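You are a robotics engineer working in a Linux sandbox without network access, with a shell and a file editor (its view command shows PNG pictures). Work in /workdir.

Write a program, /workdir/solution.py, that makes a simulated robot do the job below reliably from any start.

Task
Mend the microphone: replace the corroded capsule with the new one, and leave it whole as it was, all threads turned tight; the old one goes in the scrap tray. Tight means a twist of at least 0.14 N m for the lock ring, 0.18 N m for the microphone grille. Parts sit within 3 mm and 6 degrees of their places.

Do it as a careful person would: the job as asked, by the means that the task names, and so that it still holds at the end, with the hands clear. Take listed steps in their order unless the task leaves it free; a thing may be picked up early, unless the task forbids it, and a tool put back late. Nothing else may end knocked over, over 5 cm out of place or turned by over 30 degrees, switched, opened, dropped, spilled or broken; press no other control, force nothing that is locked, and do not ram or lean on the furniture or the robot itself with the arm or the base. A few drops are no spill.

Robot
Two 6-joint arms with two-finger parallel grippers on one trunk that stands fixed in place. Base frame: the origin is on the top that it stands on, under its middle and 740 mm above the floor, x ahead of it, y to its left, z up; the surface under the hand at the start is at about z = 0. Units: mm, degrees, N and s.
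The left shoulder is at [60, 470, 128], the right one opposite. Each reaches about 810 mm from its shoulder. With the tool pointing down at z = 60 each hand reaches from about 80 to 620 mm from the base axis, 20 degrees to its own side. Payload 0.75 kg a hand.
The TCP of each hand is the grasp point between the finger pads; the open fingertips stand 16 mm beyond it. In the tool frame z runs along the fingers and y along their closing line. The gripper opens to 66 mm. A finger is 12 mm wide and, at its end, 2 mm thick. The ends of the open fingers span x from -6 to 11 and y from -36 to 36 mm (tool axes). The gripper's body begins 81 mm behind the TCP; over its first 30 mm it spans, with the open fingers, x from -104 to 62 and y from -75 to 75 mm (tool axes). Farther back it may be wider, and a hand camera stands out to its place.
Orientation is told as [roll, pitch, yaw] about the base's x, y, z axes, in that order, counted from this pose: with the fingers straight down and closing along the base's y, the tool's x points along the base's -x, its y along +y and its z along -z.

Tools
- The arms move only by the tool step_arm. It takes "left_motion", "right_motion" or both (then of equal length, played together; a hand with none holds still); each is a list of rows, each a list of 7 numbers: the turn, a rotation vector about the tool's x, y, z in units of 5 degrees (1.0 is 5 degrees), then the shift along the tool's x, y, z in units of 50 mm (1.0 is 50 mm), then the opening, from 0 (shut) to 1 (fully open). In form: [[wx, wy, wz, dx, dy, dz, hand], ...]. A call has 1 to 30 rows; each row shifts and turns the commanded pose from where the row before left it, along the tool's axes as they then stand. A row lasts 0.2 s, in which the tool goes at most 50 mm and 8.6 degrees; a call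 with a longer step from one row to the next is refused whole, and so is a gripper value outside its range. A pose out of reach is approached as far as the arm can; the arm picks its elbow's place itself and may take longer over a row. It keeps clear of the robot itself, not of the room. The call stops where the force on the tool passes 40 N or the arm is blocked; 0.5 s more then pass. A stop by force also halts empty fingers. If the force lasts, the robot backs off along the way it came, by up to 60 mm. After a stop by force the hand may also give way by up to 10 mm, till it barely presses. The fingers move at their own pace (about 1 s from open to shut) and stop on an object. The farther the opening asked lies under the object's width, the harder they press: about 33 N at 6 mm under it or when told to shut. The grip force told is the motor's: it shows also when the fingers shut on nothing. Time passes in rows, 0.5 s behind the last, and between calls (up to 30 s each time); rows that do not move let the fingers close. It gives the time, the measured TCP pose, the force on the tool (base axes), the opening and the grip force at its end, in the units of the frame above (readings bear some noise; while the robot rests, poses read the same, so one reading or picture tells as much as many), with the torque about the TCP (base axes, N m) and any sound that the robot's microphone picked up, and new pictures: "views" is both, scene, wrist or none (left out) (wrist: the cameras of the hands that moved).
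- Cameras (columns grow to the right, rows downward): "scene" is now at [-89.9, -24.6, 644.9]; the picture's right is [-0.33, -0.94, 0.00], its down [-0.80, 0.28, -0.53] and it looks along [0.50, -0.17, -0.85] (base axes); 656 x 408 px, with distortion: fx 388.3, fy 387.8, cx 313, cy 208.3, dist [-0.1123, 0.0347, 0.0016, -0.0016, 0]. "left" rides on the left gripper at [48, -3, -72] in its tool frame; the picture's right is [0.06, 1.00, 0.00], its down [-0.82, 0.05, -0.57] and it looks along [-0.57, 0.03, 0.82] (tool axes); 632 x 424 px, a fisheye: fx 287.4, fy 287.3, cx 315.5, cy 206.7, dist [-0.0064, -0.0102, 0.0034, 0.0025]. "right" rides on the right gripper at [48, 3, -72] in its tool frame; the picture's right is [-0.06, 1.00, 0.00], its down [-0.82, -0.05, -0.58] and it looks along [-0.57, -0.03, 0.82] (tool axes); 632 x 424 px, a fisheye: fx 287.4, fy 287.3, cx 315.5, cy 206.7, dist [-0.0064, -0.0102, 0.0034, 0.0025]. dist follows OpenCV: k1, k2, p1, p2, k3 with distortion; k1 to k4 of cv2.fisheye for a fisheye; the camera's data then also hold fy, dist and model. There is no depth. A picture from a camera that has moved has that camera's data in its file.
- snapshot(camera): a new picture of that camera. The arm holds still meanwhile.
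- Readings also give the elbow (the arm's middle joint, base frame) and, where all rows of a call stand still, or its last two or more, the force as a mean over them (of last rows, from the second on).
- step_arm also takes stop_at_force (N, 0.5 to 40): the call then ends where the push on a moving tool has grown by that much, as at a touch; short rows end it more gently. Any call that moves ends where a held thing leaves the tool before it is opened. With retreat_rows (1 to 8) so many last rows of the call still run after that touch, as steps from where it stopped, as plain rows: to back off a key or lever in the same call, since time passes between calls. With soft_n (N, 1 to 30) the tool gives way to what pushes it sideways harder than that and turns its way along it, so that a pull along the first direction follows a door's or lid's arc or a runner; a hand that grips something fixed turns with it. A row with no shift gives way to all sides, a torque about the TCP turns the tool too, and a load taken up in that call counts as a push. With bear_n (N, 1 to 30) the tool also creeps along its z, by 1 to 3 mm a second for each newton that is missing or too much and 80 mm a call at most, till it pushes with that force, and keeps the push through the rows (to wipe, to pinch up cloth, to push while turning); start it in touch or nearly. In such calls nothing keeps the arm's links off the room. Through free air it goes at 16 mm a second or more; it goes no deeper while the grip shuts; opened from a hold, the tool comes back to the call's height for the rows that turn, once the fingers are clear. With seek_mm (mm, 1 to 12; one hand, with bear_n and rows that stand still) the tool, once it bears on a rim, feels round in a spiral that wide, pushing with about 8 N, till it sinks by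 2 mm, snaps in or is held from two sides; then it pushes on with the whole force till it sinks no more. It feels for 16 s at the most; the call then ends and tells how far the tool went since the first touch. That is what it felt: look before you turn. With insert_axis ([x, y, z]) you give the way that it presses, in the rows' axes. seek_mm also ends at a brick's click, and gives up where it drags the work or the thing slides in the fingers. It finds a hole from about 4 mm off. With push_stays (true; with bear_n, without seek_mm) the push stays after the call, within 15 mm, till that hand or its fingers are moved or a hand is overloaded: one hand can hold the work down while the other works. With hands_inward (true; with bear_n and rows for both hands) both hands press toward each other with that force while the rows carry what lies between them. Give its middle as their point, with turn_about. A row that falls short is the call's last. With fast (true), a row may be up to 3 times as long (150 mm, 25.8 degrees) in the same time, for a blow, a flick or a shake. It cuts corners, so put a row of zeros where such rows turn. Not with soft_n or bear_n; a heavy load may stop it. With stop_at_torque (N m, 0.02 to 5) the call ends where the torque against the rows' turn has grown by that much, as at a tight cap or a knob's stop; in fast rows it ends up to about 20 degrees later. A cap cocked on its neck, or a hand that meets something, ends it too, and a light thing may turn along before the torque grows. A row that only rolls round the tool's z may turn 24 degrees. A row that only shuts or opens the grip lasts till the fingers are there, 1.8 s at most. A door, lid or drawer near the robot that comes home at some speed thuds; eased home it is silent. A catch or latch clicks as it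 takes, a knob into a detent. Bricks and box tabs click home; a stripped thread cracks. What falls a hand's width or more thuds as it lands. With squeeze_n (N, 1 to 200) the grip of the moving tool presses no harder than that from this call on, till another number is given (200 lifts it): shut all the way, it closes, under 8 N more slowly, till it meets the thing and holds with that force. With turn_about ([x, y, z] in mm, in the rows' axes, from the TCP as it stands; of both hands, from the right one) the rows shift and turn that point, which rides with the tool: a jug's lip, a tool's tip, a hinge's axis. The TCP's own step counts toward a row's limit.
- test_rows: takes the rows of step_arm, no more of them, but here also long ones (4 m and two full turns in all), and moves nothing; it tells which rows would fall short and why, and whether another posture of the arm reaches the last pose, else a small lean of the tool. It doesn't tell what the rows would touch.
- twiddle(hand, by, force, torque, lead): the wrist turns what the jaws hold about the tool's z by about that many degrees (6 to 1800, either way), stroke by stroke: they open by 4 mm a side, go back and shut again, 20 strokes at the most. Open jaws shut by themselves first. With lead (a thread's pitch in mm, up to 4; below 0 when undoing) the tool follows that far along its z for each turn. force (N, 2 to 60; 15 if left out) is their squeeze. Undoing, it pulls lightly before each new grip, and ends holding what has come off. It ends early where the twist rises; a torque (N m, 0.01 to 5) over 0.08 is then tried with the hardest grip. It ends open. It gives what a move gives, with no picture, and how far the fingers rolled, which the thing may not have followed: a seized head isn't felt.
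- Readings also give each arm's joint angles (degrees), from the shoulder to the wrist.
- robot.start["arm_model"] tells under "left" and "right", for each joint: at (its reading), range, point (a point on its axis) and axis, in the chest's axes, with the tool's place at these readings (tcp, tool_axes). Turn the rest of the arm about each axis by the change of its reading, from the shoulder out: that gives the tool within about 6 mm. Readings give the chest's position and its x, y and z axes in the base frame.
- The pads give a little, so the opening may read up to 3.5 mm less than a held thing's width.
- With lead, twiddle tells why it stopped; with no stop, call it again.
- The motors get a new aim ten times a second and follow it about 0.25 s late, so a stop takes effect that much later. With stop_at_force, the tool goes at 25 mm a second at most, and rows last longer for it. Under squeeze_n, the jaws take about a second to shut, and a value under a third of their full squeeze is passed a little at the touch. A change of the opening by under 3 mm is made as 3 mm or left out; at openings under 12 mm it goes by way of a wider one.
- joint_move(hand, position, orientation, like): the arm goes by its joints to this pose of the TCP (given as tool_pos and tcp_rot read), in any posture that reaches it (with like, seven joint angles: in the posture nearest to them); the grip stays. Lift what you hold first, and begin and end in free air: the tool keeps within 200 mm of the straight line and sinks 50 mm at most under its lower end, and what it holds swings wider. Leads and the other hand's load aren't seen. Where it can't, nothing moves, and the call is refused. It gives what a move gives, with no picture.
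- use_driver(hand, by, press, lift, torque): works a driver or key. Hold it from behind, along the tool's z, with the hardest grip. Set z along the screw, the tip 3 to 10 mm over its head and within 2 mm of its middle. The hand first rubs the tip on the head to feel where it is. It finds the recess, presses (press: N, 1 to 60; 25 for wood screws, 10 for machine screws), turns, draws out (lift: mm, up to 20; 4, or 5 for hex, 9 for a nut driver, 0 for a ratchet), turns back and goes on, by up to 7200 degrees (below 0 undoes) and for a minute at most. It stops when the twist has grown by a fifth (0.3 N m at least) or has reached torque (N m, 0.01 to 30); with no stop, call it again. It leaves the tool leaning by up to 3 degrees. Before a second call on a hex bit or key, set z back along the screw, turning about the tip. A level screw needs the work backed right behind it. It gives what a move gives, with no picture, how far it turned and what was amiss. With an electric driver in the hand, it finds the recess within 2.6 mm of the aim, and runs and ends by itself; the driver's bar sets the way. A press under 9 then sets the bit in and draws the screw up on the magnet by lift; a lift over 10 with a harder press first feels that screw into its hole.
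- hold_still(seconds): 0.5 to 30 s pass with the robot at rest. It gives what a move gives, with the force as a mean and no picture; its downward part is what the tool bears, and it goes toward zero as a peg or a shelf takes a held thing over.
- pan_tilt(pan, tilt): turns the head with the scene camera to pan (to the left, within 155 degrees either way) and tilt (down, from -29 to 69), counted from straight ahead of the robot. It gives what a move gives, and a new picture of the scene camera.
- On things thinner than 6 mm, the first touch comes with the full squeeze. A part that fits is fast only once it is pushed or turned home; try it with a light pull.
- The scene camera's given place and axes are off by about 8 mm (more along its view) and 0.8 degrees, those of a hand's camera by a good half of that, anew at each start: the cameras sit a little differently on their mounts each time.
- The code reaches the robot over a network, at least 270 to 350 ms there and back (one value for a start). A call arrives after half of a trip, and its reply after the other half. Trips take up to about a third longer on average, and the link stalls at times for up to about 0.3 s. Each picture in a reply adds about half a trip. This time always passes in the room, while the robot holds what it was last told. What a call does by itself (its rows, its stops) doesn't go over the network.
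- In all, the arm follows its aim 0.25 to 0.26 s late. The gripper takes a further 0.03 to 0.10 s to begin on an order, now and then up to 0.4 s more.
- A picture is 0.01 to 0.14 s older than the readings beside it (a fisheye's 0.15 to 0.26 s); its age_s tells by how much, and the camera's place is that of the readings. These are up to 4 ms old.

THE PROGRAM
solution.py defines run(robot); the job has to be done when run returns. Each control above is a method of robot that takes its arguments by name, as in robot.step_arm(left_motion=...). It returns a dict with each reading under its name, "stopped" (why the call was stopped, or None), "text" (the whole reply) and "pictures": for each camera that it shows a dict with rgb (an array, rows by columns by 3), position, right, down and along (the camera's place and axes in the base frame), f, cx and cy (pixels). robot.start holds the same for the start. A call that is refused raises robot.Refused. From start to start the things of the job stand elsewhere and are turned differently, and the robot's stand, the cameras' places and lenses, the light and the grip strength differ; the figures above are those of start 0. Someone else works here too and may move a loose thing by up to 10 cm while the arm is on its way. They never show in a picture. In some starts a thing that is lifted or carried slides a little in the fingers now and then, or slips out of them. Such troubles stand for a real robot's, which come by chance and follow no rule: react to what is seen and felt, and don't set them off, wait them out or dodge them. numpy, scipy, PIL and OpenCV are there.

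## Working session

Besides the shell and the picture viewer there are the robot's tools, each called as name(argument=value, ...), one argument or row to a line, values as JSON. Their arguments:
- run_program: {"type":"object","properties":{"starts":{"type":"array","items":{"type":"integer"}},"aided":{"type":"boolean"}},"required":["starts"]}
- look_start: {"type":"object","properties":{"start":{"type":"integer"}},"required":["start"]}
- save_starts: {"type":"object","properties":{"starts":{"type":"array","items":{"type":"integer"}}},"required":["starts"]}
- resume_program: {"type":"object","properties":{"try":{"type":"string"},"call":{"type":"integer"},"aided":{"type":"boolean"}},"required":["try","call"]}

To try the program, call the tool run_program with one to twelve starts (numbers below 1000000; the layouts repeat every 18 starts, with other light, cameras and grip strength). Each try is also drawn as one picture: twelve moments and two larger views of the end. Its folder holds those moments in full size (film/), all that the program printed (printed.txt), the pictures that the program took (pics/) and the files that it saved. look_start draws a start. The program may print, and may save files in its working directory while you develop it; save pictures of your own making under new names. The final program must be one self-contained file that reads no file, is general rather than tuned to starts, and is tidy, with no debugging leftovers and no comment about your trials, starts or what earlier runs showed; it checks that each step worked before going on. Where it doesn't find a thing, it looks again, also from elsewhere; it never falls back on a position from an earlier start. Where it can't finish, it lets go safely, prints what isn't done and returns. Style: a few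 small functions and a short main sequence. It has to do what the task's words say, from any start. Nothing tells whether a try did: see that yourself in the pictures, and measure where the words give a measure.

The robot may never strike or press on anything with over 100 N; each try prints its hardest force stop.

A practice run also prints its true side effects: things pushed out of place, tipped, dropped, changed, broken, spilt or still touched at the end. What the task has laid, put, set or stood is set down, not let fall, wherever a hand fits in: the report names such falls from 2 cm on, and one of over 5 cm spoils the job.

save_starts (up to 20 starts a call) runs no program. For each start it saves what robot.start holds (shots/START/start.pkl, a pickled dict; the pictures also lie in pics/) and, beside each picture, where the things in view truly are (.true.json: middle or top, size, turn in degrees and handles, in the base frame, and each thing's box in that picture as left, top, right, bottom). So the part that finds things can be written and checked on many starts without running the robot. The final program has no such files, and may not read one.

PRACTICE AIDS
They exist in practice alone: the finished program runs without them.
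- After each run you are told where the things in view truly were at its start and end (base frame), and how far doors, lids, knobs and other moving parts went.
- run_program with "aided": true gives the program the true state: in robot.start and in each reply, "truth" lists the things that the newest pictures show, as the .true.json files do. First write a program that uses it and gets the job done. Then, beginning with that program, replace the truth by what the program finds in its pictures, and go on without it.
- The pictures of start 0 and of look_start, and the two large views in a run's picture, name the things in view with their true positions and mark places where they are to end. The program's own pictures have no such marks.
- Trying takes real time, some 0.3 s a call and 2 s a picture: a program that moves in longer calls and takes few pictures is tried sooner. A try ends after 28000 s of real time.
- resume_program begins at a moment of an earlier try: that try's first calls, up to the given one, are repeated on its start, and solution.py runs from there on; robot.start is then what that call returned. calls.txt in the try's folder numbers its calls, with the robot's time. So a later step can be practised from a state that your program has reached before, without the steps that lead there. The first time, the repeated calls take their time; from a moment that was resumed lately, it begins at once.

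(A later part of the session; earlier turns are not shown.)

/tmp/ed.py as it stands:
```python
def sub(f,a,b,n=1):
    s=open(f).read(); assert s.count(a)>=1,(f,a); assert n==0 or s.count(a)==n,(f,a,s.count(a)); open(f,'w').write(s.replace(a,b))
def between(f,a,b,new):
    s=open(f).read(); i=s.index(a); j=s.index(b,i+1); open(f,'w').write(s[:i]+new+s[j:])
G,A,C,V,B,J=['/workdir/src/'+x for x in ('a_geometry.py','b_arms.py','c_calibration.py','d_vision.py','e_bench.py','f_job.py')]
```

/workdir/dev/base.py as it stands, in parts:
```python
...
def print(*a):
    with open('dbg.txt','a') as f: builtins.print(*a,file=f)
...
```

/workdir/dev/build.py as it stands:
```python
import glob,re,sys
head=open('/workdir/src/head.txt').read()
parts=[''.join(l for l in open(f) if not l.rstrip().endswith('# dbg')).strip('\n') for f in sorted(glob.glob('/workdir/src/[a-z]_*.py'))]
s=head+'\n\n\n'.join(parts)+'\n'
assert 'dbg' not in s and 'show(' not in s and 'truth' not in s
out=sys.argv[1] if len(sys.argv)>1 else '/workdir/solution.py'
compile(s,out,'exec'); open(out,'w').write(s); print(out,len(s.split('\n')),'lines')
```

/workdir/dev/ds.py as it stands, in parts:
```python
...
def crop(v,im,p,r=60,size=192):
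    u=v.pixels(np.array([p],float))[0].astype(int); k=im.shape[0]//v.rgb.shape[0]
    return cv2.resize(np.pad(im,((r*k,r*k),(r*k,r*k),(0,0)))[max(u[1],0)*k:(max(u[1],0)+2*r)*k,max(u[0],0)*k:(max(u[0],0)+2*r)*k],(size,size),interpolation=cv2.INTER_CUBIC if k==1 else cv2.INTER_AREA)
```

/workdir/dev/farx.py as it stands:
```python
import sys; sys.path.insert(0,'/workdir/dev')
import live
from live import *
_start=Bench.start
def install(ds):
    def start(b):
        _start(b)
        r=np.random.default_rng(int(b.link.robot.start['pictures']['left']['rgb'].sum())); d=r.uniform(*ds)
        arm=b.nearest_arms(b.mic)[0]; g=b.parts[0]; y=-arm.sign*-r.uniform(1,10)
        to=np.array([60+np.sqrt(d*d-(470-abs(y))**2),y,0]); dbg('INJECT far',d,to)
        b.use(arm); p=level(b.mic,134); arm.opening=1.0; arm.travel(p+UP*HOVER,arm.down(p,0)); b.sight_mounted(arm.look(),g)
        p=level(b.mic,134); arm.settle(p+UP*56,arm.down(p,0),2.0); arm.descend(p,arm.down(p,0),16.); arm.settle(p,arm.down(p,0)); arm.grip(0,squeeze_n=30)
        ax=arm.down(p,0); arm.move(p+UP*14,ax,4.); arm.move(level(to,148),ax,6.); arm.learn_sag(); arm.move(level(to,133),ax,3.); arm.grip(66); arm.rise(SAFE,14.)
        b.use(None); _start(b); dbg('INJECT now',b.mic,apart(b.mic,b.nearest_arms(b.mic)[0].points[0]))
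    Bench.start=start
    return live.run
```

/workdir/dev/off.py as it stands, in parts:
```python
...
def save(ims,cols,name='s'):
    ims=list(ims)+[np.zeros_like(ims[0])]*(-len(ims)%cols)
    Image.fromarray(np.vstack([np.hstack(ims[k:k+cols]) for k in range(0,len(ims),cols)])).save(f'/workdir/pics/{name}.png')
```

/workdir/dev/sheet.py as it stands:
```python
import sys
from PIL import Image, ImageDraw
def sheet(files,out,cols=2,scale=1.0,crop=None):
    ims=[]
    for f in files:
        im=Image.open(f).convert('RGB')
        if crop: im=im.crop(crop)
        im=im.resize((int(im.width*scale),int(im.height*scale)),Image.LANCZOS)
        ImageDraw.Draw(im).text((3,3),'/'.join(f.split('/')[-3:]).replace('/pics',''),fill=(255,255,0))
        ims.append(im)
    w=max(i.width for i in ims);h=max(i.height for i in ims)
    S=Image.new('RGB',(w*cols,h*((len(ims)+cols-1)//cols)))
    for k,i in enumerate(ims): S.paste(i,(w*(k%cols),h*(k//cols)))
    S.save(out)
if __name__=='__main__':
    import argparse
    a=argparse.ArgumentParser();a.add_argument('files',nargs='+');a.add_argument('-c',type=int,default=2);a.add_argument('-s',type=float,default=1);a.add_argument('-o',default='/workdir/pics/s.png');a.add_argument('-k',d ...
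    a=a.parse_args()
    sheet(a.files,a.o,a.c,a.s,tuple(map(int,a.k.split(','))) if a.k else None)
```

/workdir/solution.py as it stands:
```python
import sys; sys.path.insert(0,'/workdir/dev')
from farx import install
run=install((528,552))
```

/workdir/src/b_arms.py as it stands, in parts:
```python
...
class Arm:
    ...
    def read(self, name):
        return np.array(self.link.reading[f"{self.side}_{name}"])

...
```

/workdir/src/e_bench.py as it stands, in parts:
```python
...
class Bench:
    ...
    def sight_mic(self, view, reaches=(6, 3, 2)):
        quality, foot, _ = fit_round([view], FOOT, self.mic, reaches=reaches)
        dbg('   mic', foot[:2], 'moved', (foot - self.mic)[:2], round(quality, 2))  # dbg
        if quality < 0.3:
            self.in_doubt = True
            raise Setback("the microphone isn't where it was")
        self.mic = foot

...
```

```bash
cd /workdir; grep -h -A4 "INJECT mic" runs/065_*/dbg.txt | grep "^   mic" | awk '{printf "%s ",$NF}'; echo; sed -n '/^def calibrate/,$p' src/c_calibration.py; grep -h -m1 -i "calib" runs/05*/dbg.txt runs/06*/dbg.txt | head -3
```

```text
0.02 0.02 0.07 0.02 0.03 0.02 0.05 0.07 
def calibrate(arms, views):
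    """Find each arm's joint offsets and camera mount from how the grain lines up between views, if enough of it does."""
    own = [[v for v in views if v.arm is arm] for arm in arms]
    for arm, seen in zip(arms, own):
        arm.wood = wood_tint(seen)
    marks = [grain_marks(v) for v in views]
    pairs = []
    for i in range(len(views)):
        for j in range(i):
            a, b = shared_marks(marks[i], marks[j])
            keep = np.linspace(0, len(a) - 1, min(len(a), 50)).astype(int)
            pairs += [(i, j, *(unit(x - views[n].place) @ views[n].axes for n, x in ((i, a[k]), (j, b[k])))) for k in keep]
    if min(sum(arm in (views[i].arm, views[j].arm) for i, j, *_ in pairs) for arm in arms) < 600:
        return False
    first, second, first_rays, second_rays = map(np.array, zip(*pairs))
    tips = [(vs[0], fingertip_corners(vs)) for vs in own]
    mounts = [arm.mount for arm in arms]
    spread = np.tile([1.0, 0.5, 0.5, 2.5, 1.0, 2.5, 4, 4, 4, 0.4, 0.4, 0.4], len(arms))

    def apply(x):
        for arm, (place, axes), part in zip(arms, mounts, x.reshape(-1, 12)):
            arm.offsets, arm.mount = part[:6], (place + part[6:9], turn(part[9:]) @ axes)
        for view in views:
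            view.arm.place_camera(view)

    def misses(x):
        apply(x)
        places, axes = np.array([v.place for v in views]), np.array([v.axes for v in views])
        sights = [(places[n], np.einsum("kij,kj->ki", axes[n], rays)) for n, rays in ((first, first_rays), (second, second_rays))]
        out = []
        for (eye, ray), (other_eye, other_ray) in (sights, sights[::-1]):
            out.append(unit(eye - ray * (eye[:, 2] / ray[:, 2])[:, None] - other_eye) - other_ray)
        return np.r_[200 * np.ravel(out), np.ravel([v.pixels(v.in_hand(FINGERTIPS)) - seen for v, seen in tips]), x / spread]

    x = np.zeros(len(spread))
    for scale in (3.0, 0.5):
        x = least_squares(misses, x, loss="cauchy", f_scale=scale, x_scale=spread, max_nfev=25).x
    apply(x)
    dbg('calibration', np.median(abs(misses(x)[:-len(x)])), len(pairs), [(a.offsets.round(1), a.mount[0].round(1)) for a in arms])  # dbg
    return True


calibration 0.1956735072170993 5749 [(array([ 0. ,  0.2, -0.4, -0.8,  1.3,  1.5]), array([ 49.8,  -1. , -66.4])), (array([-1.5, -0.2, -0.2,  5. ,  0.4,  3.1]), array([ 49.8,   1.8, -73.7]))]
calibration 0.18734543354798627 5919 [(array([ 0.6,  0.3,  0.1, -3. ,  0.9,  2.2]), array([ 43.7,  -3.6, -65.1])), (array([ 0.3,  0.1, -0.3,  0.6, -0.2,  3.3]), array([ 44.3,   0.5, -69.3]))]
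calibration 0.21891537327487706 3770 [(array([-0.1,  0.1, -0.2,  0.6, -2. , -6.3]), array([ 49.9,  -1.4, -75. ])), (array([-0.4, -0.3,  0.1,  0.1, -1.3,  1.2]), array([ 40.6,   0.4, -68.7]))]
```

```bash
cd /workdir; grep -h -m1 "^calibration" runs/05*/dbg.txt runs/06*/dbg.txt | awk '{print $3}' | sort -n | head -5 | tr '\n' ' '; python - <<'E'
exec(open('/tmp/ed.py').read())
sub(B,'if quality < 0.3:','if quality < 0.25:')
E
python dev/build.py; python - <<'E'
print(max(len(l) for l in open('/workdir/solution.py')))
E
```

```text
2189 2251 2772 3283 3471 /workdir/solution.py 1400 lines
137
```

run_program(
  starts=[6000,6001,6002,6003,6004,6005,6006,6007,6008,6009,6010,6011],
)

```text
start 6000: the program ran to its end; ended at 892 s after 513 calls; force stops 0; side effects: none; picture: runs/067_start6000/film.png
truly, at the start (base frame, mm): desk microphone middle [300.0, -15.0, 60.0], turned -76.0 degrees; new capsule middle [109.0, 209.0, 12.0], turned 49.0 degrees; microphone grille middle [300.0, -15.0, 134.0], turned -76.0 degrees; scrap tray top [190.0, -184.0, 4.0], turned -91.0 degrees; microphone board middle [262.0, 203.0, 11.0], turned -97.0 degrees; scrap tray middle [190.0, -184.0, 15.0], turned -91.0 degrees; blue plug middle [449.0, 296.0, 15.0], turned 49.0 degrees; microphone leaflet middle [582.0, -2.0, 133.0], turned -85.0 degrees; blue plug middle [487.0, 296.0, 15.0], turned 42.0 degrees; red plug middle [521.0, 296.0, 15.0], turned 42.0 degrees; teal t-shirt middle [522.0, -352.0, 44.0], its own corners (two of the hem, then the upper outer ends) [[428.0, -360.0, 4.0], [532.0, -334.0, 2.0], [441.0, -481.0, 12.0], [453.0, -293.0, 1.0]], the middle of its top edge [632.0, -384.0, 4.0], 12% lying open; red plug middle [559.0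, 296.0, 15.0], turned 76.0 degrees; blue patch lead middle [468.0, 393.0, 11.0]; orange plug middle [593.0, 296.0, 15.0], turned 54.0 degrees; short lead board middle [540.0, 360.0, 5.0], turned -90.0 degrees; red patch lead middle [540.0, 392.0, 11.0]
truly, at the end (base frame, mm): desk microphone middle [299.0, -15.0, 60.0], turned -75.0 degrees; microphone grille middle [299.0, -15.0, 134.0], turned -5.0 degrees; corroded capsule middle [191.0, -178.0, 22.0], turned -75.0 degrees; scrap tray top [190.0, -184.0, 4.0], turned -91.0 degrees; microphone board middle [262.0, 203.0, 11.0], turned -97.0 degrees; scrap tray middle [190.0, -184.0, 15.0], turned -91.0 degrees; blue plug middle [449.0, 296.0, 15.0], turned 49.0 degrees; blue patch lead middle [468.0, 393.0, 11.0]; blue plug middle [487.0, 296.0, 15.0], turned 42.0 degrees; teal t-shirt middle [522.0, -352.0, 44.0], its own corners (two of the hem, then the upper outer ends) [[428.0, -360.0, 4.0], [532.0, -334.0, 2.0], [441.0, -481.0, 12.0], [453.0, -293.0, 1.0]], the middle of its top edge [632.0, -384.0, 4.0], 12% lying open; red plug middle [521.0, 296.0, 15.0], turned 42.0 degrees; red patch lead middle [540.0, 392.0, 11.0]; short lead board middle [540.0, 360.0, 5.0], turned -90.0 degrees; red plug middle [559.0, 296.0, 15.0], turned 76.0 degrees; orange plug middle [593.0, 296.0, 15.0], turned 54.0 degrees
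The lock ring takes a twist of 0.38 N m.
The grille takes a twist of 0.37 N m.
Done: the new capsule is in, both threads are tight and the old capsule is in the scrap tray.

start 6001: the program ran to its end; ended at 809 s after 454 calls; force stops 0; side effects: none; picture: runs/067_start6001/film.png
truly, at the start (base frame, mm): desk microphone middle [174.0, 61.0, 60.0], turned -115.0 degrees; new capsule middle [155.0, 221.0, 18.0], turned 115.0 degrees; microphone grille middle [174.0, 61.0, 134.0], turned -115.0 degrees; scrap tray top [197.0, -134.0, 4.0], turned -78.0 degrees; scrap tray middle [197.0, -134.0, 15.0], turned -78.0 degrees; microphone board middle [285.0, 270.0, 11.0], turned -90.0 degrees; blue plug middle [449.0, 346.0, 15.0], turned 49.0 degrees; blue plug middle [487.0, 346.0, 15.0], turned 42.0 degrees; microphone leaflet middle [569.0, 13.0, 133.0], turned -91.0 degrees; blue patch lead middle [468.0, 443.0, 11.0]; red plug middle [521.0, 346.0, 15.0], turned 42.0 degrees; red plug middle [559.0, 346.0, 15.0], turned 76.0 degrees; short lead board middle [540.0, 410.0, 5.0], turned -90.0 degrees; red patch lead middle [540.0, 442.0, 11.0]; orange plug middle [593.0, 346.0, 15.0], turned 54.0 degrees; teal t-shirt middle [522.0, -302.0, 44.0], its own corners (two of the hem, then the upper outer ends) [[428.0, -310.0, 4.0], [532.0, -283.0, 2.0], [441.0, -431.0, 12.0], [453.0, -243.0, 1.0]], the middle of its top edge [632.0, -334.0, 4.0], 12% lying open
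truly, at the end (base frame, mm): desk microphone middle [175.0, 61.0, 60.0], turned -115.0 degrees; microphone grille middle [175.0, 61.0, 134.0], turned -82.0 degrees; corroded capsule middle [198.0, -133.0, 22.0], turned -126.0 degrees; scrap tray top [197.0, -134.0, 4.0], turned -78.0 degrees; microphone board middle [285.0, 270.0, 11.0], turned -90.0 degrees; scrap tray middle [197.0, -134.0, 15.0], turned -78.0 degrees; blue plug middle [449.0, 346.0, 15.0], turned 49.0 degrees; blue plug middle [487.0, 346.0, 15.0], turned 42.0 degrees; blue patch lead middle [468.0, 443.0, 11.0]; teal t-shirt middle [522.0, -302.0, 44.0], its own corners (two of the hem, then the upper outer ends) [[428.0, -310.0, 4.0], [532.0, -283.0, 2.0], [441.0, -431.0, 12.0], [453.0, -243.0, 1.0]], the middle of its top edge [632.0, -334.0, 4.0], 12% lying open; red plug middle [521.0, 346.0, 15.0], turned 42.0 degrees; short lead board middle [540.0, 410.0, 5.0], turned -90.0 degrees; red plug middle [559.0, 346.0, 15.0], turned 76.0 degrees; red patch lead middle [540.0, 442.0, 11.0]; orange plug middle [593.0, 346.0, 15.0], turned 54.0 degrees
The lock ring takes a twist of 0.45 N m.
Setback: the grille isn't where it was
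The grille takes a twist of 0.42 N m.
Done: the new capsule is in, both threads are tight and the old capsule is in the scrap tray.

start 6002: the program ran to its end; ended at 805 s after 457 calls; force stops 0; side effects: none; picture: runs/067_start6002/film.png
truly, at the start (base frame, mm): desk microphone middle [288.0, -8.0, 60.0], turned -115.0 degrees; new capsule middle [132.0, 38.0, 18.0], turned -101.0 degrees; microphone grille middle [288.0, -8.0, 134.0], turned -115.0 degrees; scrap tray top [270.0, -186.0, 4.0], turned -76.0 degrees; scrap tray middle [270.0, -186.0, 15.0], turned -76.0 degrees; microphone board middle [277.0, 235.0, 11.0], turned -83.0 degrees; microphone leaflet middle [532.0, -31.0, 133.0], turned -96.0 degrees; teal t-shirt middle [522.0, -352.0, 44.0], its own corners (two of the hem, then the upper outer ends) [[428.0, -360.0, 4.0], [532.0, -334.0, 2.0], [441.0, -481.0, 12.0], [453.0, -293.0, 1.0]], the middle of its top edge [632.0, -384.0, 4.0], 12% lying open; blue plug middle [449.0, 296.0, 15.0], turned 49.0 degrees; blue plug middle [487.0, 296.0, 15.0], turned 42.0 degrees; red plug middle [521.0, 296.0, 15.0], turned 42.0 degrees; red plug middle [559.0, 296.0, 15.0], turned 76.0 degrees
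truly, at the end (base frame, mm): desk microphone middle [288.0, -9.0, 60.0], turned -116.0 degrees; microphone grille middle [288.0, -9.0, 134.0], turned -58.0 degrees; corroded capsule middle [264.0, -186.0, 22.0], turned -114.0 degrees; scrap tray top [270.0, -186.0, 4.0], turned -76.0 degrees; microphone board middle [277.0, 235.0, 11.0], turned -83.0 degrees; scrap tray middle [270.0, -186.0, 15.0], turned -76.0 degrees; blue plug middle [449.0, 296.0, 15.0], turned 49.0 degrees; blue patch lead middle [468.0, 393.0, 11.0]; blue plug middle [487.0, 296.0, 15.0], turned 42.0 degrees; teal t-shirt middle [522.0, -352.0, 44.0], its own corners (two of the hem, then the upper outer ends) [[428.0, -360.0, 4.0], [532.0, -334.0, 2.0], [441.0, -481.0, 12.0], [453.0, -293.0, 1.0]], the middle of its top edge [632.0, -384.0, 4.0], 12% lying open; red plug middle [521.0, 296.0, 15.0], turned 42.0 degrees; red patch lead middle [540.0, 392.0, 11.0]; short lead board middle [540.0, 360.0, 5.0], turned -90.0 degrees; red plug middle [559.0, 296.0, 15.0], turned 76.0 degrees; orange plug middle [593.0, 296.0, 15.0], turned 54.0 degrees
The lock ring takes a twist of 0.56 N m.
The grille takes a twist of 0.37 N m.
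Done: the new capsule is in, both threads are tight and the old capsule is in the scrap tray.

start 6003: the program ran to its end; ended at 1009 s after 568 calls; force stops 0; side effects: none; picture: runs/067_start6003/film.png
truly, at the start (base frame, mm): desk microphone middle [152.0, -82.0, 60.0], turned -86.0 degrees; new capsule middle [117.0, 33.0, 18.0], turned -14.0 degrees; microphone grille middle [152.0, -82.0, 134.0], turned -86.0 degrees; scrap tray top [141.0, -234.0, 4.0], turned -97.0 degrees; teal t-shirt middle [472.0, -402.0, 44.0], its own corners (two of the hem, then the upper outer ends) [[378.0, -410.0, 4.0], [482.0, -384.0, 2.0], [391.0, -531.0, 12.0], [403.0, -343.0, 1.0]], the middle of its top edge [582.0, -434.0, 4.0], 12% lying open; blue patch lead middle [418.0, 343.0, 11.0]; red patch lead middle [490.0, 342.0, 11.0]; short lead board middle [490.0, 310.0, 5.0], turned -90.0 degrees; orange patch lead middle [562.0, 343.0, 11.0]; blue plug middle [399.0, 246.0, 15.0], turned 49.0 degrees; blue plug middle [437.0, 246.0, 15.0], turned 42.0 degrees; red plug middle [471.0, 246.0, 15.0], turned 42.0 degrees; scrap tray middle [141.0, -234.0, 15.0], turned -97.0 degrees; red plug middle [509.0, 246.0, 15.0], turned 76.0 degrees; orange plug middle [543.0, 246.0, 15.0], turned 54.0 degrees; orange plug middle [581.0, 246.0, 15.0], turned 153.0 degrees
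truly, at the end (base frame, mm): desk microphone middle [152.0, -82.0, 60.0], turned -87.0 degrees; microphone grille middle [152.0, -82.0, 134.0], turned -42.0 degrees; corroded capsule middle [141.0, -229.0, 22.0], turned -106.0 degrees; scrap tray top [141.0, -234.0, 4.0], turned -97.0 degrees; scrap tray middle [141.0, -234.0, 15.0], turned -97.0 degrees; microphone board middle [235.0, 170.0, 11.0], turned -90.0 degrees; blue plug middle [399.0, 246.0, 15.0], turned 49.0 degrees; blue patch lead middle [418.0, 343.0, 11.0]; blue plug middle [437.0, 246.0, 15.0], turned 42.0 degrees; teal t-shirt middle [472.0, -402.0, 44.0], its own corners (two of the hem, then the upper outer ends) [[378.0, -410.0, 4.0], [482.0, -384.0, 2.0], [391.0, -531.0, 12.0], [403.0, -343.0, 1.0]], the middle of its top edge [582.0, -434.0, 4.0], 12% lying open; red plug middle [471.0, 246.0, 15.0], turned 42.0 degrees; red patch lead middle [490.0, 342.0, 11.0]; short lead board middle [490.0, 310.0, 5.0], turned -90.0 degrees; red plug middle [509.0, 246.0, 15.0], turned 76.0 degrees; orange plug middle [543.0, 246.0, 15.0], turned 54.0 degrees; microphone leaflet middle [503.0, -80.0, 133.0], turned -86.0 degrees
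Setback: the new capsule isn't where it was
Setback: no hand pose suits the new capsule
Setback: a move was stopped: stopped in row 5 (left hand): the held thing left the tool; the commanded pose is now the measured one
The lock ring takes a twist of 0.44 N m.
The grille takes a twist of 0.50 N m.
Done: the new capsule is in, both threads are tight and the old capsule is in the scrap tray.

start 6004: the program ran to its end; ended at 787 s after 446 calls; force stops 0; side effects: none; picture: runs/067_start6004/film.png
truly, at the start (base frame, mm): desk microphone middle [311.0, 53.0, 60.0], turned -55.0 degrees; new capsule middle [113.0, 211.0, 18.0], turned -158.0 degrees; microphone grille middle [311.0, 53.0, 134.0], turned -55.0 degrees; scrap tray top [161.0, -126.0, 4.0], turned -86.0 degrees; microphone board middle [235.0, 270.0, 11.0], turned -90.0 degrees; scrap tray middle [161.0, -126.0, 15.0], turned -86.0 degrees; microphone leaflet middle [534.0, 18.0, 133.0], turned -86.0 degrees; blue plug middle [399.0, 346.0, 15.0], turned 49.0 degrees; blue plug middle [437.0, 346.0, 15.0], turned 42.0 degrees; red plug middle [471.0, 346.0, 15.0], turned 42.0 degrees; red plug middle [509.0, 346.0, 15.0], turned 76.0 degrees; teal t-shirt middle [472.0, -303.0, 44.0], its own corners (two of the hem, then the upper outer ends) [[378.0, -310.0, 4.0], [482.0, -284.0, 2.0], [391.0, -431.0, 12.0], [403.0, -243.0, 1.0]], the middle of its top edge [582.0, -334.0, 4.0], 12% lying open; orange plug middle [543.0, 346.0, 15.0], turned 54.0 degrees; blue patch lead middle [418.0, 443.0, 11.0]; short lead board middle [490.0, 410.0, 5.0], turned -90.0 degrees; orange plug middle [581.0, 346.0, 15.0], turned 153.0 degrees
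truly, at the end (base frame, mm): desk microphone middle [311.0, 53.0, 60.0], turned -55.0 degrees; microphone grille middle [311.0, 53.0, 134.0], turned -8.0 degrees; corroded capsule middle [162.0, -123.0, 22.0], turned -83.0 degrees; scrap tray top [161.0, -126.0, 4.0], turned -86.0 degrees; microphone board middle [235.0, 270.0, 11.0], turned -90.0 degrees; blue plug middle [399.0, 346.0, 15.0], turned 49.0 degrees; blue plug middle [437.0, 346.0, 15.0], turned 42.0 degrees; scrap tray middle [161.0, -126.0, 15.0], turned -86.0 degrees; teal t-shirt middle [472.0, -303.0, 44.0], its own corners (two of the hem, then the upper outer ends) [[378.0, -310.0, 4.0], [482.0, -284.0, 2.0], [391.0, -431.0, 12.0], [403.0, -243.0, 1.0]], the middle of its top edge [582.0, -334.0, 4.0], 12% lying open; blue patch lead middle [418.0, 443.0, 11.0]; red plug middle [471.0, 346.0, 15.0], turned 42.0 degrees; red plug middle [509.0, 346.0, 15.0], turned 76.0 degrees; short lead board middle [490.0, 410.0, 5.0], turned -90.0 degrees; red patch lead middle [490.0, 442.0, 11.0]; orange plug middle [543.0, 346.0, 15.0], turned 54.0 degrees; orange plug middle [581.0, 346.0, 15.0], turned 153.0 degrees
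The lock ring takes a twist of 0.54 N m.
The grille takes a twist of 0.59 N m.
Done: the new capsule is in, both threads are tight and the old capsule is in the scrap tray.

start 6005: the program ran to its end; ended at 756 s after 433 calls; force stops 0; side effects: none; picture: runs/067_start6005/film.png
truly, at the start (base frame, mm): desk microphone middle [209.0, 9.0, 60.0], turned -80.0 degrees; new capsule middle [195.0, 172.0, 29.0], turned -92.0 degrees; microphone grille middle [209.0, 9.0, 134.0], turned -80.0 degrees; scrap tray top [242.0, -187.0, 4.0], turned -87.0 degrees; microphone board middle [257.0, 220.0, 11.0], turned -92.0 degrees; scrap tray middle [242.0, -187.0, 15.0], turned -87.0 degrees; microphone leaflet middle [540.0, 4.0, 133.0], turned -91.0 degrees; blue plug middle [449.0, 296.0, 15.0], turned 49.0 degrees; blue plug middle [487.0, 296.0, 15.0], turned 42.0 degrees; red plug middle [521.0, 296.0, 15.0], turned 42.0 degrees; red plug middle [559.0, 296.0, 15.0], turned 76.0 degrees; blue patch lead middle [468.0, 393.0, 11.0]; orange plug middle [593.0, 296.0, 15.0], turned 54.0 degrees; short lead board middle [540.0, 360.0, 5.0], turned -90.0 degrees; red patch lead middle [540.0, 392.0, 11.0]; orange plug middle [631.0, 296.0, 15.0], turned 153.0 degrees
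truly, at the end (base frame, mm): desk microphone middle [209.0, 9.0, 60.0], turned -80.0 degrees; microphone grille middle [209.0, 9.0, 134.0], turned -28.0 degrees; corroded capsule middle [247.0, -182.0, 22.0], turned -89.0 degrees; scrap tray top [242.0, -187.0, 4.0], turned -87.0 degrees; microphone board middle [256.0, 221.0, 11.0], turned -92.0 degrees; scrap tray middle [242.0, -187.0, 15.0], turned -87.0 degrees; blue plug middle [449.0, 296.0, 15.0], turned 49.0 degrees; blue patch lead middle [468.0, 393.0, 11.0]; blue plug middle [487.0, 296.0, 15.0], turned 42.0 degrees; teal t-shirt middle [522.0, -352.0, 44.0], its own corners (two of the hem, then the upper outer ends) [[428.0, -360.0, 4.0], [532.0, -333.0, 2.0], [441.0, -481.0, 12.0], [453.0, -293.0, 1.0]], the middle of its top edge [632.0, -384.0, 4.0], 12% lying open; red plug middle [521.0, 296.0, 15.0], turned 42.0 degrees; red patch lead middle [540.0, 392.0, 11.0]; short lead board middle [540.0, 360.0, 5.0], turned -90.0 degrees; red plug middle [559.0, 296.0, 15.0], turned 76.0 degrees; orange plug middle [593.0, 296.0, 15.0], turned 54.0 degrees
The lock ring takes a twist of 0.44 N m.
The grille takes a twist of 0.61 N m.
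Done: the new capsule is in, both threads are tight and the old capsule is in the scrap tray.

start 6006: the program ran to its end; ended at 946 s after 511 calls; force stops 0; side effects: none; picture: runs/067_start6006/film.png
truly, at the start (base frame, mm): desk microphone middle [180.0, 2.0, 60.0], turned -73.0 degrees; new capsule middle [141.0, 154.0, 12.0], turned 63.0 degrees; microphone grille middle [180.0, 2.0, 134.0], turned -73.0 degrees; scrap tray top [266.0, -177.0, 4.0], turned -75.0 degrees; scrap tray middle [266.0, -177.0, 15.0], turned -75.0 degrees; microphone board middle [285.0, 220.0, 11.0], turned -90.0 degrees; blue plug middle [449.0, 296.0, 15.0], turned 49.0 degrees; blue plug middle [487.0, 296.0, 15.0], turned 42.0 degrees; microphone leaflet middle [552.0, 1.0, 133.0], turned -93.0 degrees; red plug middle [521.0, 296.0, 15.0], turned 42.0 degrees; teal t-shirt middle [522.0, -352.0, 44.0], its own corners (two of the hem, then the upper outer ends) [[428.0, -360.0, 4.0], [532.0, -334.0, 2.0], [441.0, -481.0, 12.0], [453.0, -293.0, 1.0]], the middle of its top edge [632.0, -384.0, 4.0], 12% lying open; red plug middle [559.0, 296.0, 15.0], turned 76.0 degrees; blue patch lead middle [468.0, 393.0, 11.0]; short lead board middle [540.0, 360.0, 5.0], turned -90.0 degrees; orange plug middle [593.0, 296.0, 15.0], turned 54.0 degrees; red patch lead middle [540.0, 392.0, 11.0]
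truly, at the end (base frame, mm): desk microphone middle [180.0, 2.0, 60.0], turned -73.0 degrees; microphone grille middle [180.0, 2.0, 134.0], turned -44.0 degrees; corroded capsule middle [265.0, -172.0, 22.0], turned -94.0 degrees; scrap tray top [266.0, -177.0, 4.0], turned -75.0 degrees; microphone board middle [285.0, 220.0, 11.0], turned -90.0 degrees; scrap tray middle [266.0, -177.0, 15.0], turned -75.0 degrees; blue plug middle [449.0, 296.0, 15.0], turned 49.0 degrees; blue patch lead middle [468.0, 393.0, 11.0]; blue plug middle [487.0, 296.0, 15.0], turned 42.0 degrees; teal t-shirt middle [522.0, -352.0, 44.0], its own corners (two of the hem, then the upper outer ends) [[428.0, -360.0, 4.0], [532.0, -334.0, 2.0], [441.0, -481.0, 12.0], [453.0, -293.0, 1.0]], the middle of its top edge [632.0, -384.0, 4.0], 12% lying open; red plug middle [521.0, 296.0, 15.0], turned 42.0 degrees; red patch lead middle [540.0, 392.0, 11.0]; short lead board middle [540.0, 360.0, 5.0], turned -90.0 degrees; red plug middle [559.0, 296.0, 15.0], turned 76.0 degrees; orange plug middle [593.0, 296.0, 15.0], turned 54.0 degrees
Setback: the fingers missed the lock ring
The lock ring takes a twist of 0.57 N m.
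The grille takes a twist of 0.48 N m.
Done: the new capsule is in, both threads are tight and the old capsule is in the scrap tray.

start 6007: the program ran to its end; ended at 770 s after 427 calls; force stops 0; side effects: none; picture: runs/067_start6007/film.png
truly, at the start (base frame, mm): desk microphone middle [183.0, -13.0, 60.0], turned -50.0 degrees; new capsule middle [77.0, 159.0, 18.0], turned -49.0 degrees; microphone grille middle [183.0, -13.0, 134.0], turned -50.0 degrees; scrap tray top [182.0, -187.0, 4.0], turned -89.0 degrees; scrap tray middle [182.0, -187.0, 15.0], turned -89.0 degrees; microphone board middle [232.0, 211.0, 11.0], turned -94.0 degrees; teal t-shirt middle [472.0, -352.0, 44.0], its own corners (two of the hem, then the upper outer ends) [[378.0, -360.0, 4.0], [482.0, -334.0, 2.0], [391.0, -481.0, 12.0], [403.0, -293.0, 1.0]], the middle of its top edge [582.0, -384.0, 4.0], 12% lying open; microphone leaflet middle [546.0, -25.0, 133.0], turned -90.0 degrees; blue plug middle [399.0, 296.0, 15.0], turned 49.0 degrees; blue plug middle [437.0, 296.0, 15.0], turned 42.0 degrees; red plug middle [471.0, 296.0, 15.0], turned 42.0 degrees; red plug middle [509.0, 296.0, 15.0], turned 76.0 degrees; orange plug middle [543.0, 296.0, 15.0], turned 54.0 degrees; blue patch lead middle [418.0, 393.0, 11.0]; short lead board middle [490.0, 360.0, 5.0], turned -90.0 degrees
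truly, at the end (base frame, mm): desk microphone middle [184.0, -13.0, 60.0], turned -51.0 degrees; microphone grille middle [184.0, -13.0, 134.0], turned -24.0 degrees; corroded capsule middle [184.0, -181.0, 22.0], turned -60.0 degrees; scrap tray top [182.0, -187.0, 4.0], turned -89.0 degrees; microphone board middle [232.0, 211.0, 11.0], turned -94.0 degrees; scrap tray middle [182.0, -187.0, 15.0], turned -89.0 degrees; blue plug middle [399.0, 296.0, 15.0], turned 49.0 degrees; blue patch lead middle [418.0, 393.0, 11.0]; blue plug middle [437.0, 296.0, 15.0], turned 42.0 degrees; teal t-shirt middle [472.0, -352.0, 44.0], its own corners (two of the hem, then the upper outer ends) [[378.0, -360.0, 4.0], [482.0, -334.0, 2.0], [391.0, -481.0, 12.0], [403.0, -293.0, 1.0]], the middle of its top edge [582.0, -384.0, 4.0], 12% lying open; red plug middle [471.0, 296.0, 15.0], turned 42.0 degrees; red patch lead middle [490.0, 392.0, 11.0]; short lead board middle [490.0, 360.0, 5.0], turned -90.0 degrees; red plug middle [509.0, 296.0, 15.0], turned 76.0 degrees; orange plug middle [543.0, 296.0, 15.0], turned 54.0 degrees; orange patch lead middle [562.0, 393.0, 11.0]
The lock ring takes a twist of 0.34 N m.
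The grille takes a twist of 0.51 N m.
Done: the new capsule is in, both threads are tight and the old capsule is in the scrap tray.

start 6008: the program ran to its end; ended at 797 s after 453 calls; force stops 0; side effects: none; picture: runs/067_start6008/film.png
truly, at the start (base frame, mm): desk microphone middle [188.0, -26.0, 60.0], turned -63.0 degrees; new capsule middle [225.0, 170.0, 29.0], turned -90.0 degrees; microphone grille middle [188.0, -26.0, 134.0], turned -63.0 degrees; scrap tray top [212.0, -186.0, 4.0], turned -94.0 degrees; scrap tray middle [212.0, -186.0, 15.0], turned -94.0 degrees; microphone board middle [285.0, 220.0, 11.0], turned -90.0 degrees; microphone leaflet middle [559.0, -6.0, 133.0], turned -85.0 degrees; teal t-shirt middle [522.0, -352.0, 44.0], its own corners (two of the hem, then the upper outer ends) [[428.0, -360.0, 4.0], [532.0, -334.0, 2.0], [441.0, -481.0, 12.0], [453.0, -293.0, 1.0]], the middle of its top edge [632.0, -384.0, 4.0], 12% lying open; blue plug middle [449.0, 296.0, 15.0], turned 49.0 degrees; blue plug middle [487.0, 296.0, 15.0], turned 42.0 degrees; red plug middle [521.0, 296.0, 15.0], turned 42.0 degrees; red plug middle [559.0, 296.0, 15.0], turned 76.0 degrees
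truly, at the end (base frame, mm): desk microphone middle [188.0, -26.0, 60.0], turned -63.0 degrees; microphone grille middle [188.0, -26.0, 134.0], turned -22.0 degrees; corroded capsule middle [218.0, -183.0, 22.0], turned -73.0 degrees; scrap tray top [212.0, -186.0, 4.0], turned -94.0 degrees; microphone board middle [284.0, 222.0, 11.0], turned -91.0 degrees; scrap tray middle [212.0, -186.0, 15.0], turned -94.0 degrees; blue plug middle [449.0, 296.0, 15.0], turned 49.0 degrees; blue patch lead middle [468.0, 393.0, 11.0]; blue plug middle [487.0, 296.0, 15.0], turned 42.0 degrees; teal t-shirt middle [522.0, -352.0, 44.0], its own corners (two of the hem, then the upper outer ends) [[428.0, -360.0, 4.0], [532.0, -334.0, 2.0], [441.0, -481.0, 12.0], [453.0, -293.0, 1.0]], the middle of its top edge [632.0, -384.0, 4.0], 12% lying open; red plug middle [521.0, 296.0, 15.0], turned 42.0 degrees; red patch lead middle [540.0, 392.0, 11.0]; short lead board middle [540.0, 360.0, 5.0], turned -90.0 degrees; red plug middle [559.0, 296.0, 15.0], turned 76.0 degrees; orange plug middle [593.0, 296.0, 15.0], turned 54.0 degrees
The lock ring takes a twist of 0.35 N m.
The grille takes a twist of 0.58 N m.
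Done: the new capsule is in, both threads are tight and the old capsule is in the scrap tray.

start 6009: the program ran to its end; ended at 907 s after 517 calls; force stops 0; side effects: none; picture: runs/067_start6009/film.png
truly, at the start (base frame, mm): desk microphone middle [197.0, -15.0, 60.0], turned -115.0 degrees; new capsule middle [159.0, 154.0, 18.0], turned 122.0 degrees; microphone grille middle [197.0, -15.0, 134.0], turned -115.0 degrees; scrap tray top [278.0, -184.0, 4.0], turned -95.0 degrees; scrap tray middle [278.0, -184.0, 15.0], turned -95.0 degrees; microphone board middle [285.0, 220.0, 11.0], turned -90.0 degrees; microphone leaflet middle [553.0, -11.0, 133.0], turned -88.0 degrees; teal t-shirt middle [522.0, -352.0, 44.0], its own corners (two of the hem, then the upper outer ends) [[428.0, -360.0, 4.0], [532.0, -334.0, 2.0], [441.0, -481.0, 12.0], [453.0, -293.0, 1.0]], the middle of its top edge [632.0, -384.0, 4.0], 12% lying open; blue plug middle [449.0, 296.0, 15.0], turned 49.0 degrees; blue plug middle [487.0, 296.0, 15.0], turned 42.0 degrees; red plug middle [521.0, 296.0, 15.0], turned 42.0 degrees; red plug middle [559.0, 296.0, 15.0], turned 76.0 degrees
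truly, at the end (base frame, mm): desk microphone middle [197.0, -15.0, 60.0], turned -116.0 degrees; microphone grille middle [197.0, -15.0, 134.0], turned -34.0 degrees; corroded capsule middle [280.0, -181.0, 22.0], turned -136.0 degrees; scrap tray top [278.0, -184.0, 4.0], turned -95.0 degrees; microphone board middle [285.0, 220.0, 11.0], turned -90.0 degrees; scrap tray middle [278.0, -184.0, 15.0], turned -95.0 degrees; blue plug middle [449.0, 296.0, 15.0], turned 49.0 degrees; blue patch lead middle [468.0, 393.0, 11.0]; blue plug middle [487.0, 296.0, 15.0], turned 42.0 degrees; teal t-shirt middle [522.0, -352.0, 44.0], its own corners (two of the hem, then the upper outer ends) [[428.0, -360.0, 4.0], [532.0, -334.0, 2.0], [441.0, -481.0, 12.0], [453.0, -293.0, 1.0]], the middle of its top edge [632.0, -384.0, 4.0], 12% lying open; red plug middle [521.0, 296.0, 15.0], turned 42.0 degrees; red patch lead middle [540.0, 392.0, 11.0]; short lead board middle [540.0, 360.0, 5.0], turned -90.0 degrees; red plug middle [559.0, 296.0, 15.0], turned 76.0 degrees; orange plug middle [593.0, 296.0, 15.0], turned 54.0 degrees
The lock ring takes a twist of 0.47 N m.
Setback: the fingers missed the foam sock
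The grille takes a twist of 0.48 N m.
Done: the new capsule is in, both threads are tight and the old capsule is in the scrap tray.

start 6010: the program ran to its end; ended at 783 s after 441 calls; force stops 0; side effects: none; picture: runs/067_start6010/film.png
truly, at the start (base frame, mm): desk microphone middle [247.0, 35.0, 60.0], turned -56.0 degrees; new capsule middle [102.0, 155.0, 18.0], turned 80.0 degrees; microphone grille middle [247.0, 35.0, 134.0], turned -56.0 degrees; scrap tray top [229.0, -153.0, 4.0], turned -88.0 degrees; microphone leaflet middle [473.0, 37.0, 133.0], turned -86.0 degrees; scrap tray middle [229.0, -153.0, 15.0], turned -88.0 degrees; microphone board middle [235.0, 270.0, 11.0], turned -90.0 degrees; blue plug middle [399.0, 346.0, 15.0], turned 49.0 degrees; blue plug middle [437.0, 346.0, 15.0], turned 42.0 degrees; red plug middle [471.0, 346.0, 15.0], turned 42.0 degrees; red plug middle [509.0, 346.0, 15.0], turned 76.0 degrees; teal t-shirt middle [472.0, -302.0, 44.0], its own corners (two of the hem, then the upper outer ends) [[378.0, -310.0, 4.0], [482.0, -283.0, 2.0], [391.0, -431.0, 12.0], [403.0, -243.0, 1.0]], the middle of its top edge [582.0, -334.0, 4.0], 12% lying open; orange plug middle [543.0, 346.0, 15.0], turned 54.0 degrees; blue patch lead middle [418.0, 443.0, 11.0]; short lead board middle [490.0, 410.0, 5.0], turned -90.0 degrees; orange plug middle [581.0, 346.0, 15.0], turned 153.0 degrees
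truly, at the end (base frame, mm): desk microphone middle [247.0, 35.0, 60.0], turned -56.0 degrees; microphone grille middle [247.0, 35.0, 134.0], turned 3.0 degrees; corroded capsule middle [227.0, -151.0, 22.0], turned -66.0 degrees; scrap tray top [229.0, -153.0, 4.0], turned -88.0 degrees; microphone board middle [235.0, 270.0, 11.0], turned -90.0 degrees; blue plug middle [399.0, 346.0, 15.0], turned 49.0 degrees; scrap tray middle [229.0, -153.0, 15.0], turned -88.0 degrees; blue plug middle [437.0, 346.0, 15.0], turned 42.0 degrees; teal t-shirt middle [472.0, -302.0, 44.0], its own corners (two of the hem, then the upper outer ends) [[378.0, -310.0, 4.0], [482.0, -283.0, 2.0], [391.0, -431.0, 12.0], [403.0, -243.0, 1.0]], the middle of its top edge [582.0, -334.0, 4.0], 12% lying open; blue patch lead middle [418.0, 443.0, 11.0]; red plug middle [471.0, 346.0, 15.0], turned 42.0 degrees; red plug middle [509.0, 346.0, 15.0], turned 76.0 degrees; short lead board middle [490.0, 410.0, 5.0], turned -90.0 degrees; red patch lead middle [490.0, 442.0, 11.0]; orange plug middle [543.0, 346.0, 15.0], turned 54.0 degrees; microphone leaflet middle [473.0, 37.0, 133.0], turned -86.0 degrees
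The lock ring takes a twist of 0.44 N m.
The grille takes a twist of 0.61 N m.
Done: the new capsule is in, both threads are tight and the old capsule is in the scrap tray.

start 6011: the program ran to its end; ended at 799 s after 457 calls; force stops 0; side effects: none; picture: runs/067_start6011/film.png
truly, at the start (base frame, mm): desk microphone middle [198.0, -3.0, 60.0], turned -107.0 degrees; new capsule middle [176.0, 147.0, 27.0], turned 169.0 degrees; microphone grille middle [198.0, -3.0, 134.0], turned -107.0 degrees; scrap tray top [223.0, -185.0, 4.0], turned -90.0 degrees; microphone board middle [280.0, 224.0, 11.0], turned -88.0 degrees; scrap tray middle [223.0, -185.0, 15.0], turned -90.0 degrees; microphone leaflet middle [533.0, -8.0, 133.0], turned -91.0 degrees; blue plug middle [449.0, 296.0, 15.0], turned 49.0 degrees; blue plug middle [487.0, 296.0, 15.0], turned 42.0 degrees; red plug middle [521.0, 296.0, 15.0], turned 42.0 degrees; teal t-shirt middle [522.0, -352.0, 44.0], its own corners (two of the hem, then the upper outer ends) [[428.0, -360.0, 4.0], [532.0, -334.0, 2.0], [441.0, -481.0, 12.0], [453.0, -293.0, 1.0]], the middle of its top edge [632.0, -384.0, 4.0], 12% lying open; red plug middle [559.0, 296.0, 15.0], turned 76.0 degrees; blue patch lead middle [468.0, 393.0, 11.0]; orange plug middle [593.0, 296.0, 15.0], turned 54.0 degrees; short lead board middle [540.0, 360.0, 5.0], turned -90.0 degrees; red patch lead middle [540.0, 392.0, 11.0]
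truly, at the end (base frame, mm): desk microphone middle [198.0, -3.0, 60.0], turned -108.0 degrees; microphone grille middle [198.0, -3.0, 134.0], turned -79.0 degrees; corroded capsule middle [228.0, -184.0, 22.0], turned -116.0 degrees; scrap tray top [223.0, -185.0, 4.0], turned -90.0 degrees; microphone board middle [280.0, 224.0, 11.0], turned -88.0 degrees; scrap tray middle [223.0, -185.0, 15.0], turned -90.0 degrees; blue plug middle [449.0, 296.0, 15.0], turned 49.0 degrees; blue patch lead middle [468.0, 393.0, 11.0]; blue plug middle [487.0, 296.0, 15.0], turned 42.0 degrees; teal t-shirt middle [522.0, -352.0, 44.0], its own corners (two of the hem, then the upper outer ends) [[428.0, -360.0, 4.0], [532.0, -334.0, 2.0], [441.0, -481.0, 12.0], [453.0, -293.0, 1.0]], the middle of its top edge [632.0, -384.0, 4.0], 12% lying open; red plug middle [521.0, 296.0, 15.0], turned 42.0 degrees; red patch lead middle [540.0, 392.0, 11.0]; short lead board middle [540.0, 360.0, 5.0], turned -90.0 degrees; red plug middle [559.0, 296.0, 15.0], turned 76.0 degrees; orange plug middle [593.0, 296.0, 15.0], turned 54.0 degrees
The lock ring takes a twist of 0.55 N m.
The grille takes a twist of 0.42 N m.
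Done: the new capsule is in, both threads are tight and the old capsule is in the scrap tray.
```

```bash
cd /workdir; cp solution.py keep/solution_067.py; rm -rf keep/src_067; cp -r src keep/src_067; for s in 6003 6009; do ls runs/067_start$s/pics/*.png | xargs -n1 basename | sed 's/.png//;s/_left/l/;s/_right/r/' | tr '\n' ' ' | cut -c 190-700; done; cat > dev/ends.py <<'E'
from PIL import Image, ImageDraw
import glob,sys
ims=[]
for d in sorted(glob.glob(f'/workdir/runs/{sys.argv[1]}_start*')):
    im=Image.open(sorted(glob.glob(d+'/film/*'))[11]).convert('RGB'); w,h=im.size
    im=im.crop((int(w*.15),int(h*.25),int(w*.75),int(h*.85))).resize((320,200)); ImageDraw.Draw(im).text((3,3),d[-4:],fill=(255,255,0)); ims.append(im)
S=Image.new('RGB',(320*4,200*((len(ims)+3)//4)))
for k,i in enumerate(ims): S.paste(i,(320*(k%4),200*(k//4)))
S.save('/workdir/pics/s.png')
E
python dev/ends.py 067
```

```text
 183r 190r 197r 200r 214r 222r 227l 232l 236l 243r 248l 253l 257l 262l 262r 265l 265r 267l 267r 271l 276l 280l 284l 292l 297l 306l 310l 320l 325l 329l 334l 338l 347l 355l 359l 363l 368l 372l 381l 397l 401r 409r 425r 434r 443r 450r 459r 476r 480r 488r 509r 513r 522r 543r 550r 559r 569r 580r 597r 601l 601r 603l 603r 605l 605r 609r 613r 617r 
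 186r 193r 201r 205r 221r 229r 234l 239l 243l 248l 259l 277l 282r 289r 307r 316r 324r 333r 344r 365r 369r 381r 385r 390r 394l 394r 396l 396r 398l 398r 402r 407r 411r 415r 424r 447r 451r 466r 490r 503r 511r 519r 527r 543r 547l 547r 549l 549r 552l 552r 556r 560r 564r 
```

View /workdir/pics/s.png

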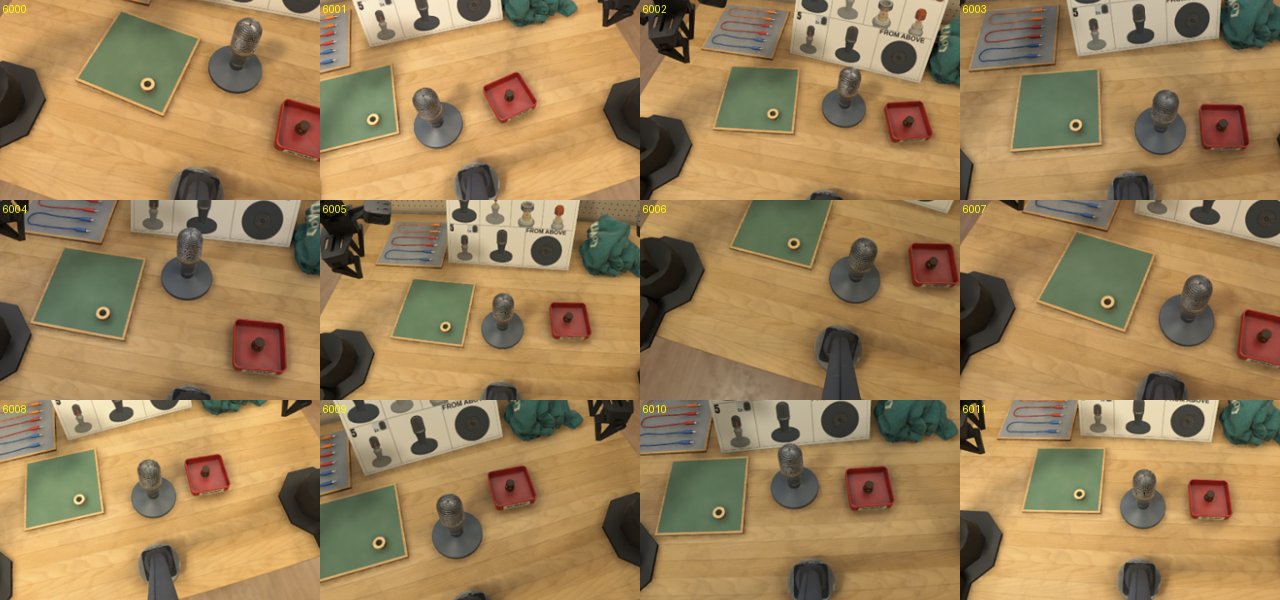

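```bash
cd /workdir; P=runs/067_start6003/pics; python dev/sheet.py $P/236_left.png $P/243_right.png $P/271_left.png $P/284_left.png $P/292_left.png $P/297_left.png $P/306_left.png $P/320_left.png $P/325_left.png $P/338_left.png $P/355_left.png $P/372_left.png -c 4 -s 0.55 -k 40,0,600,424
```

```text
(no output)
```

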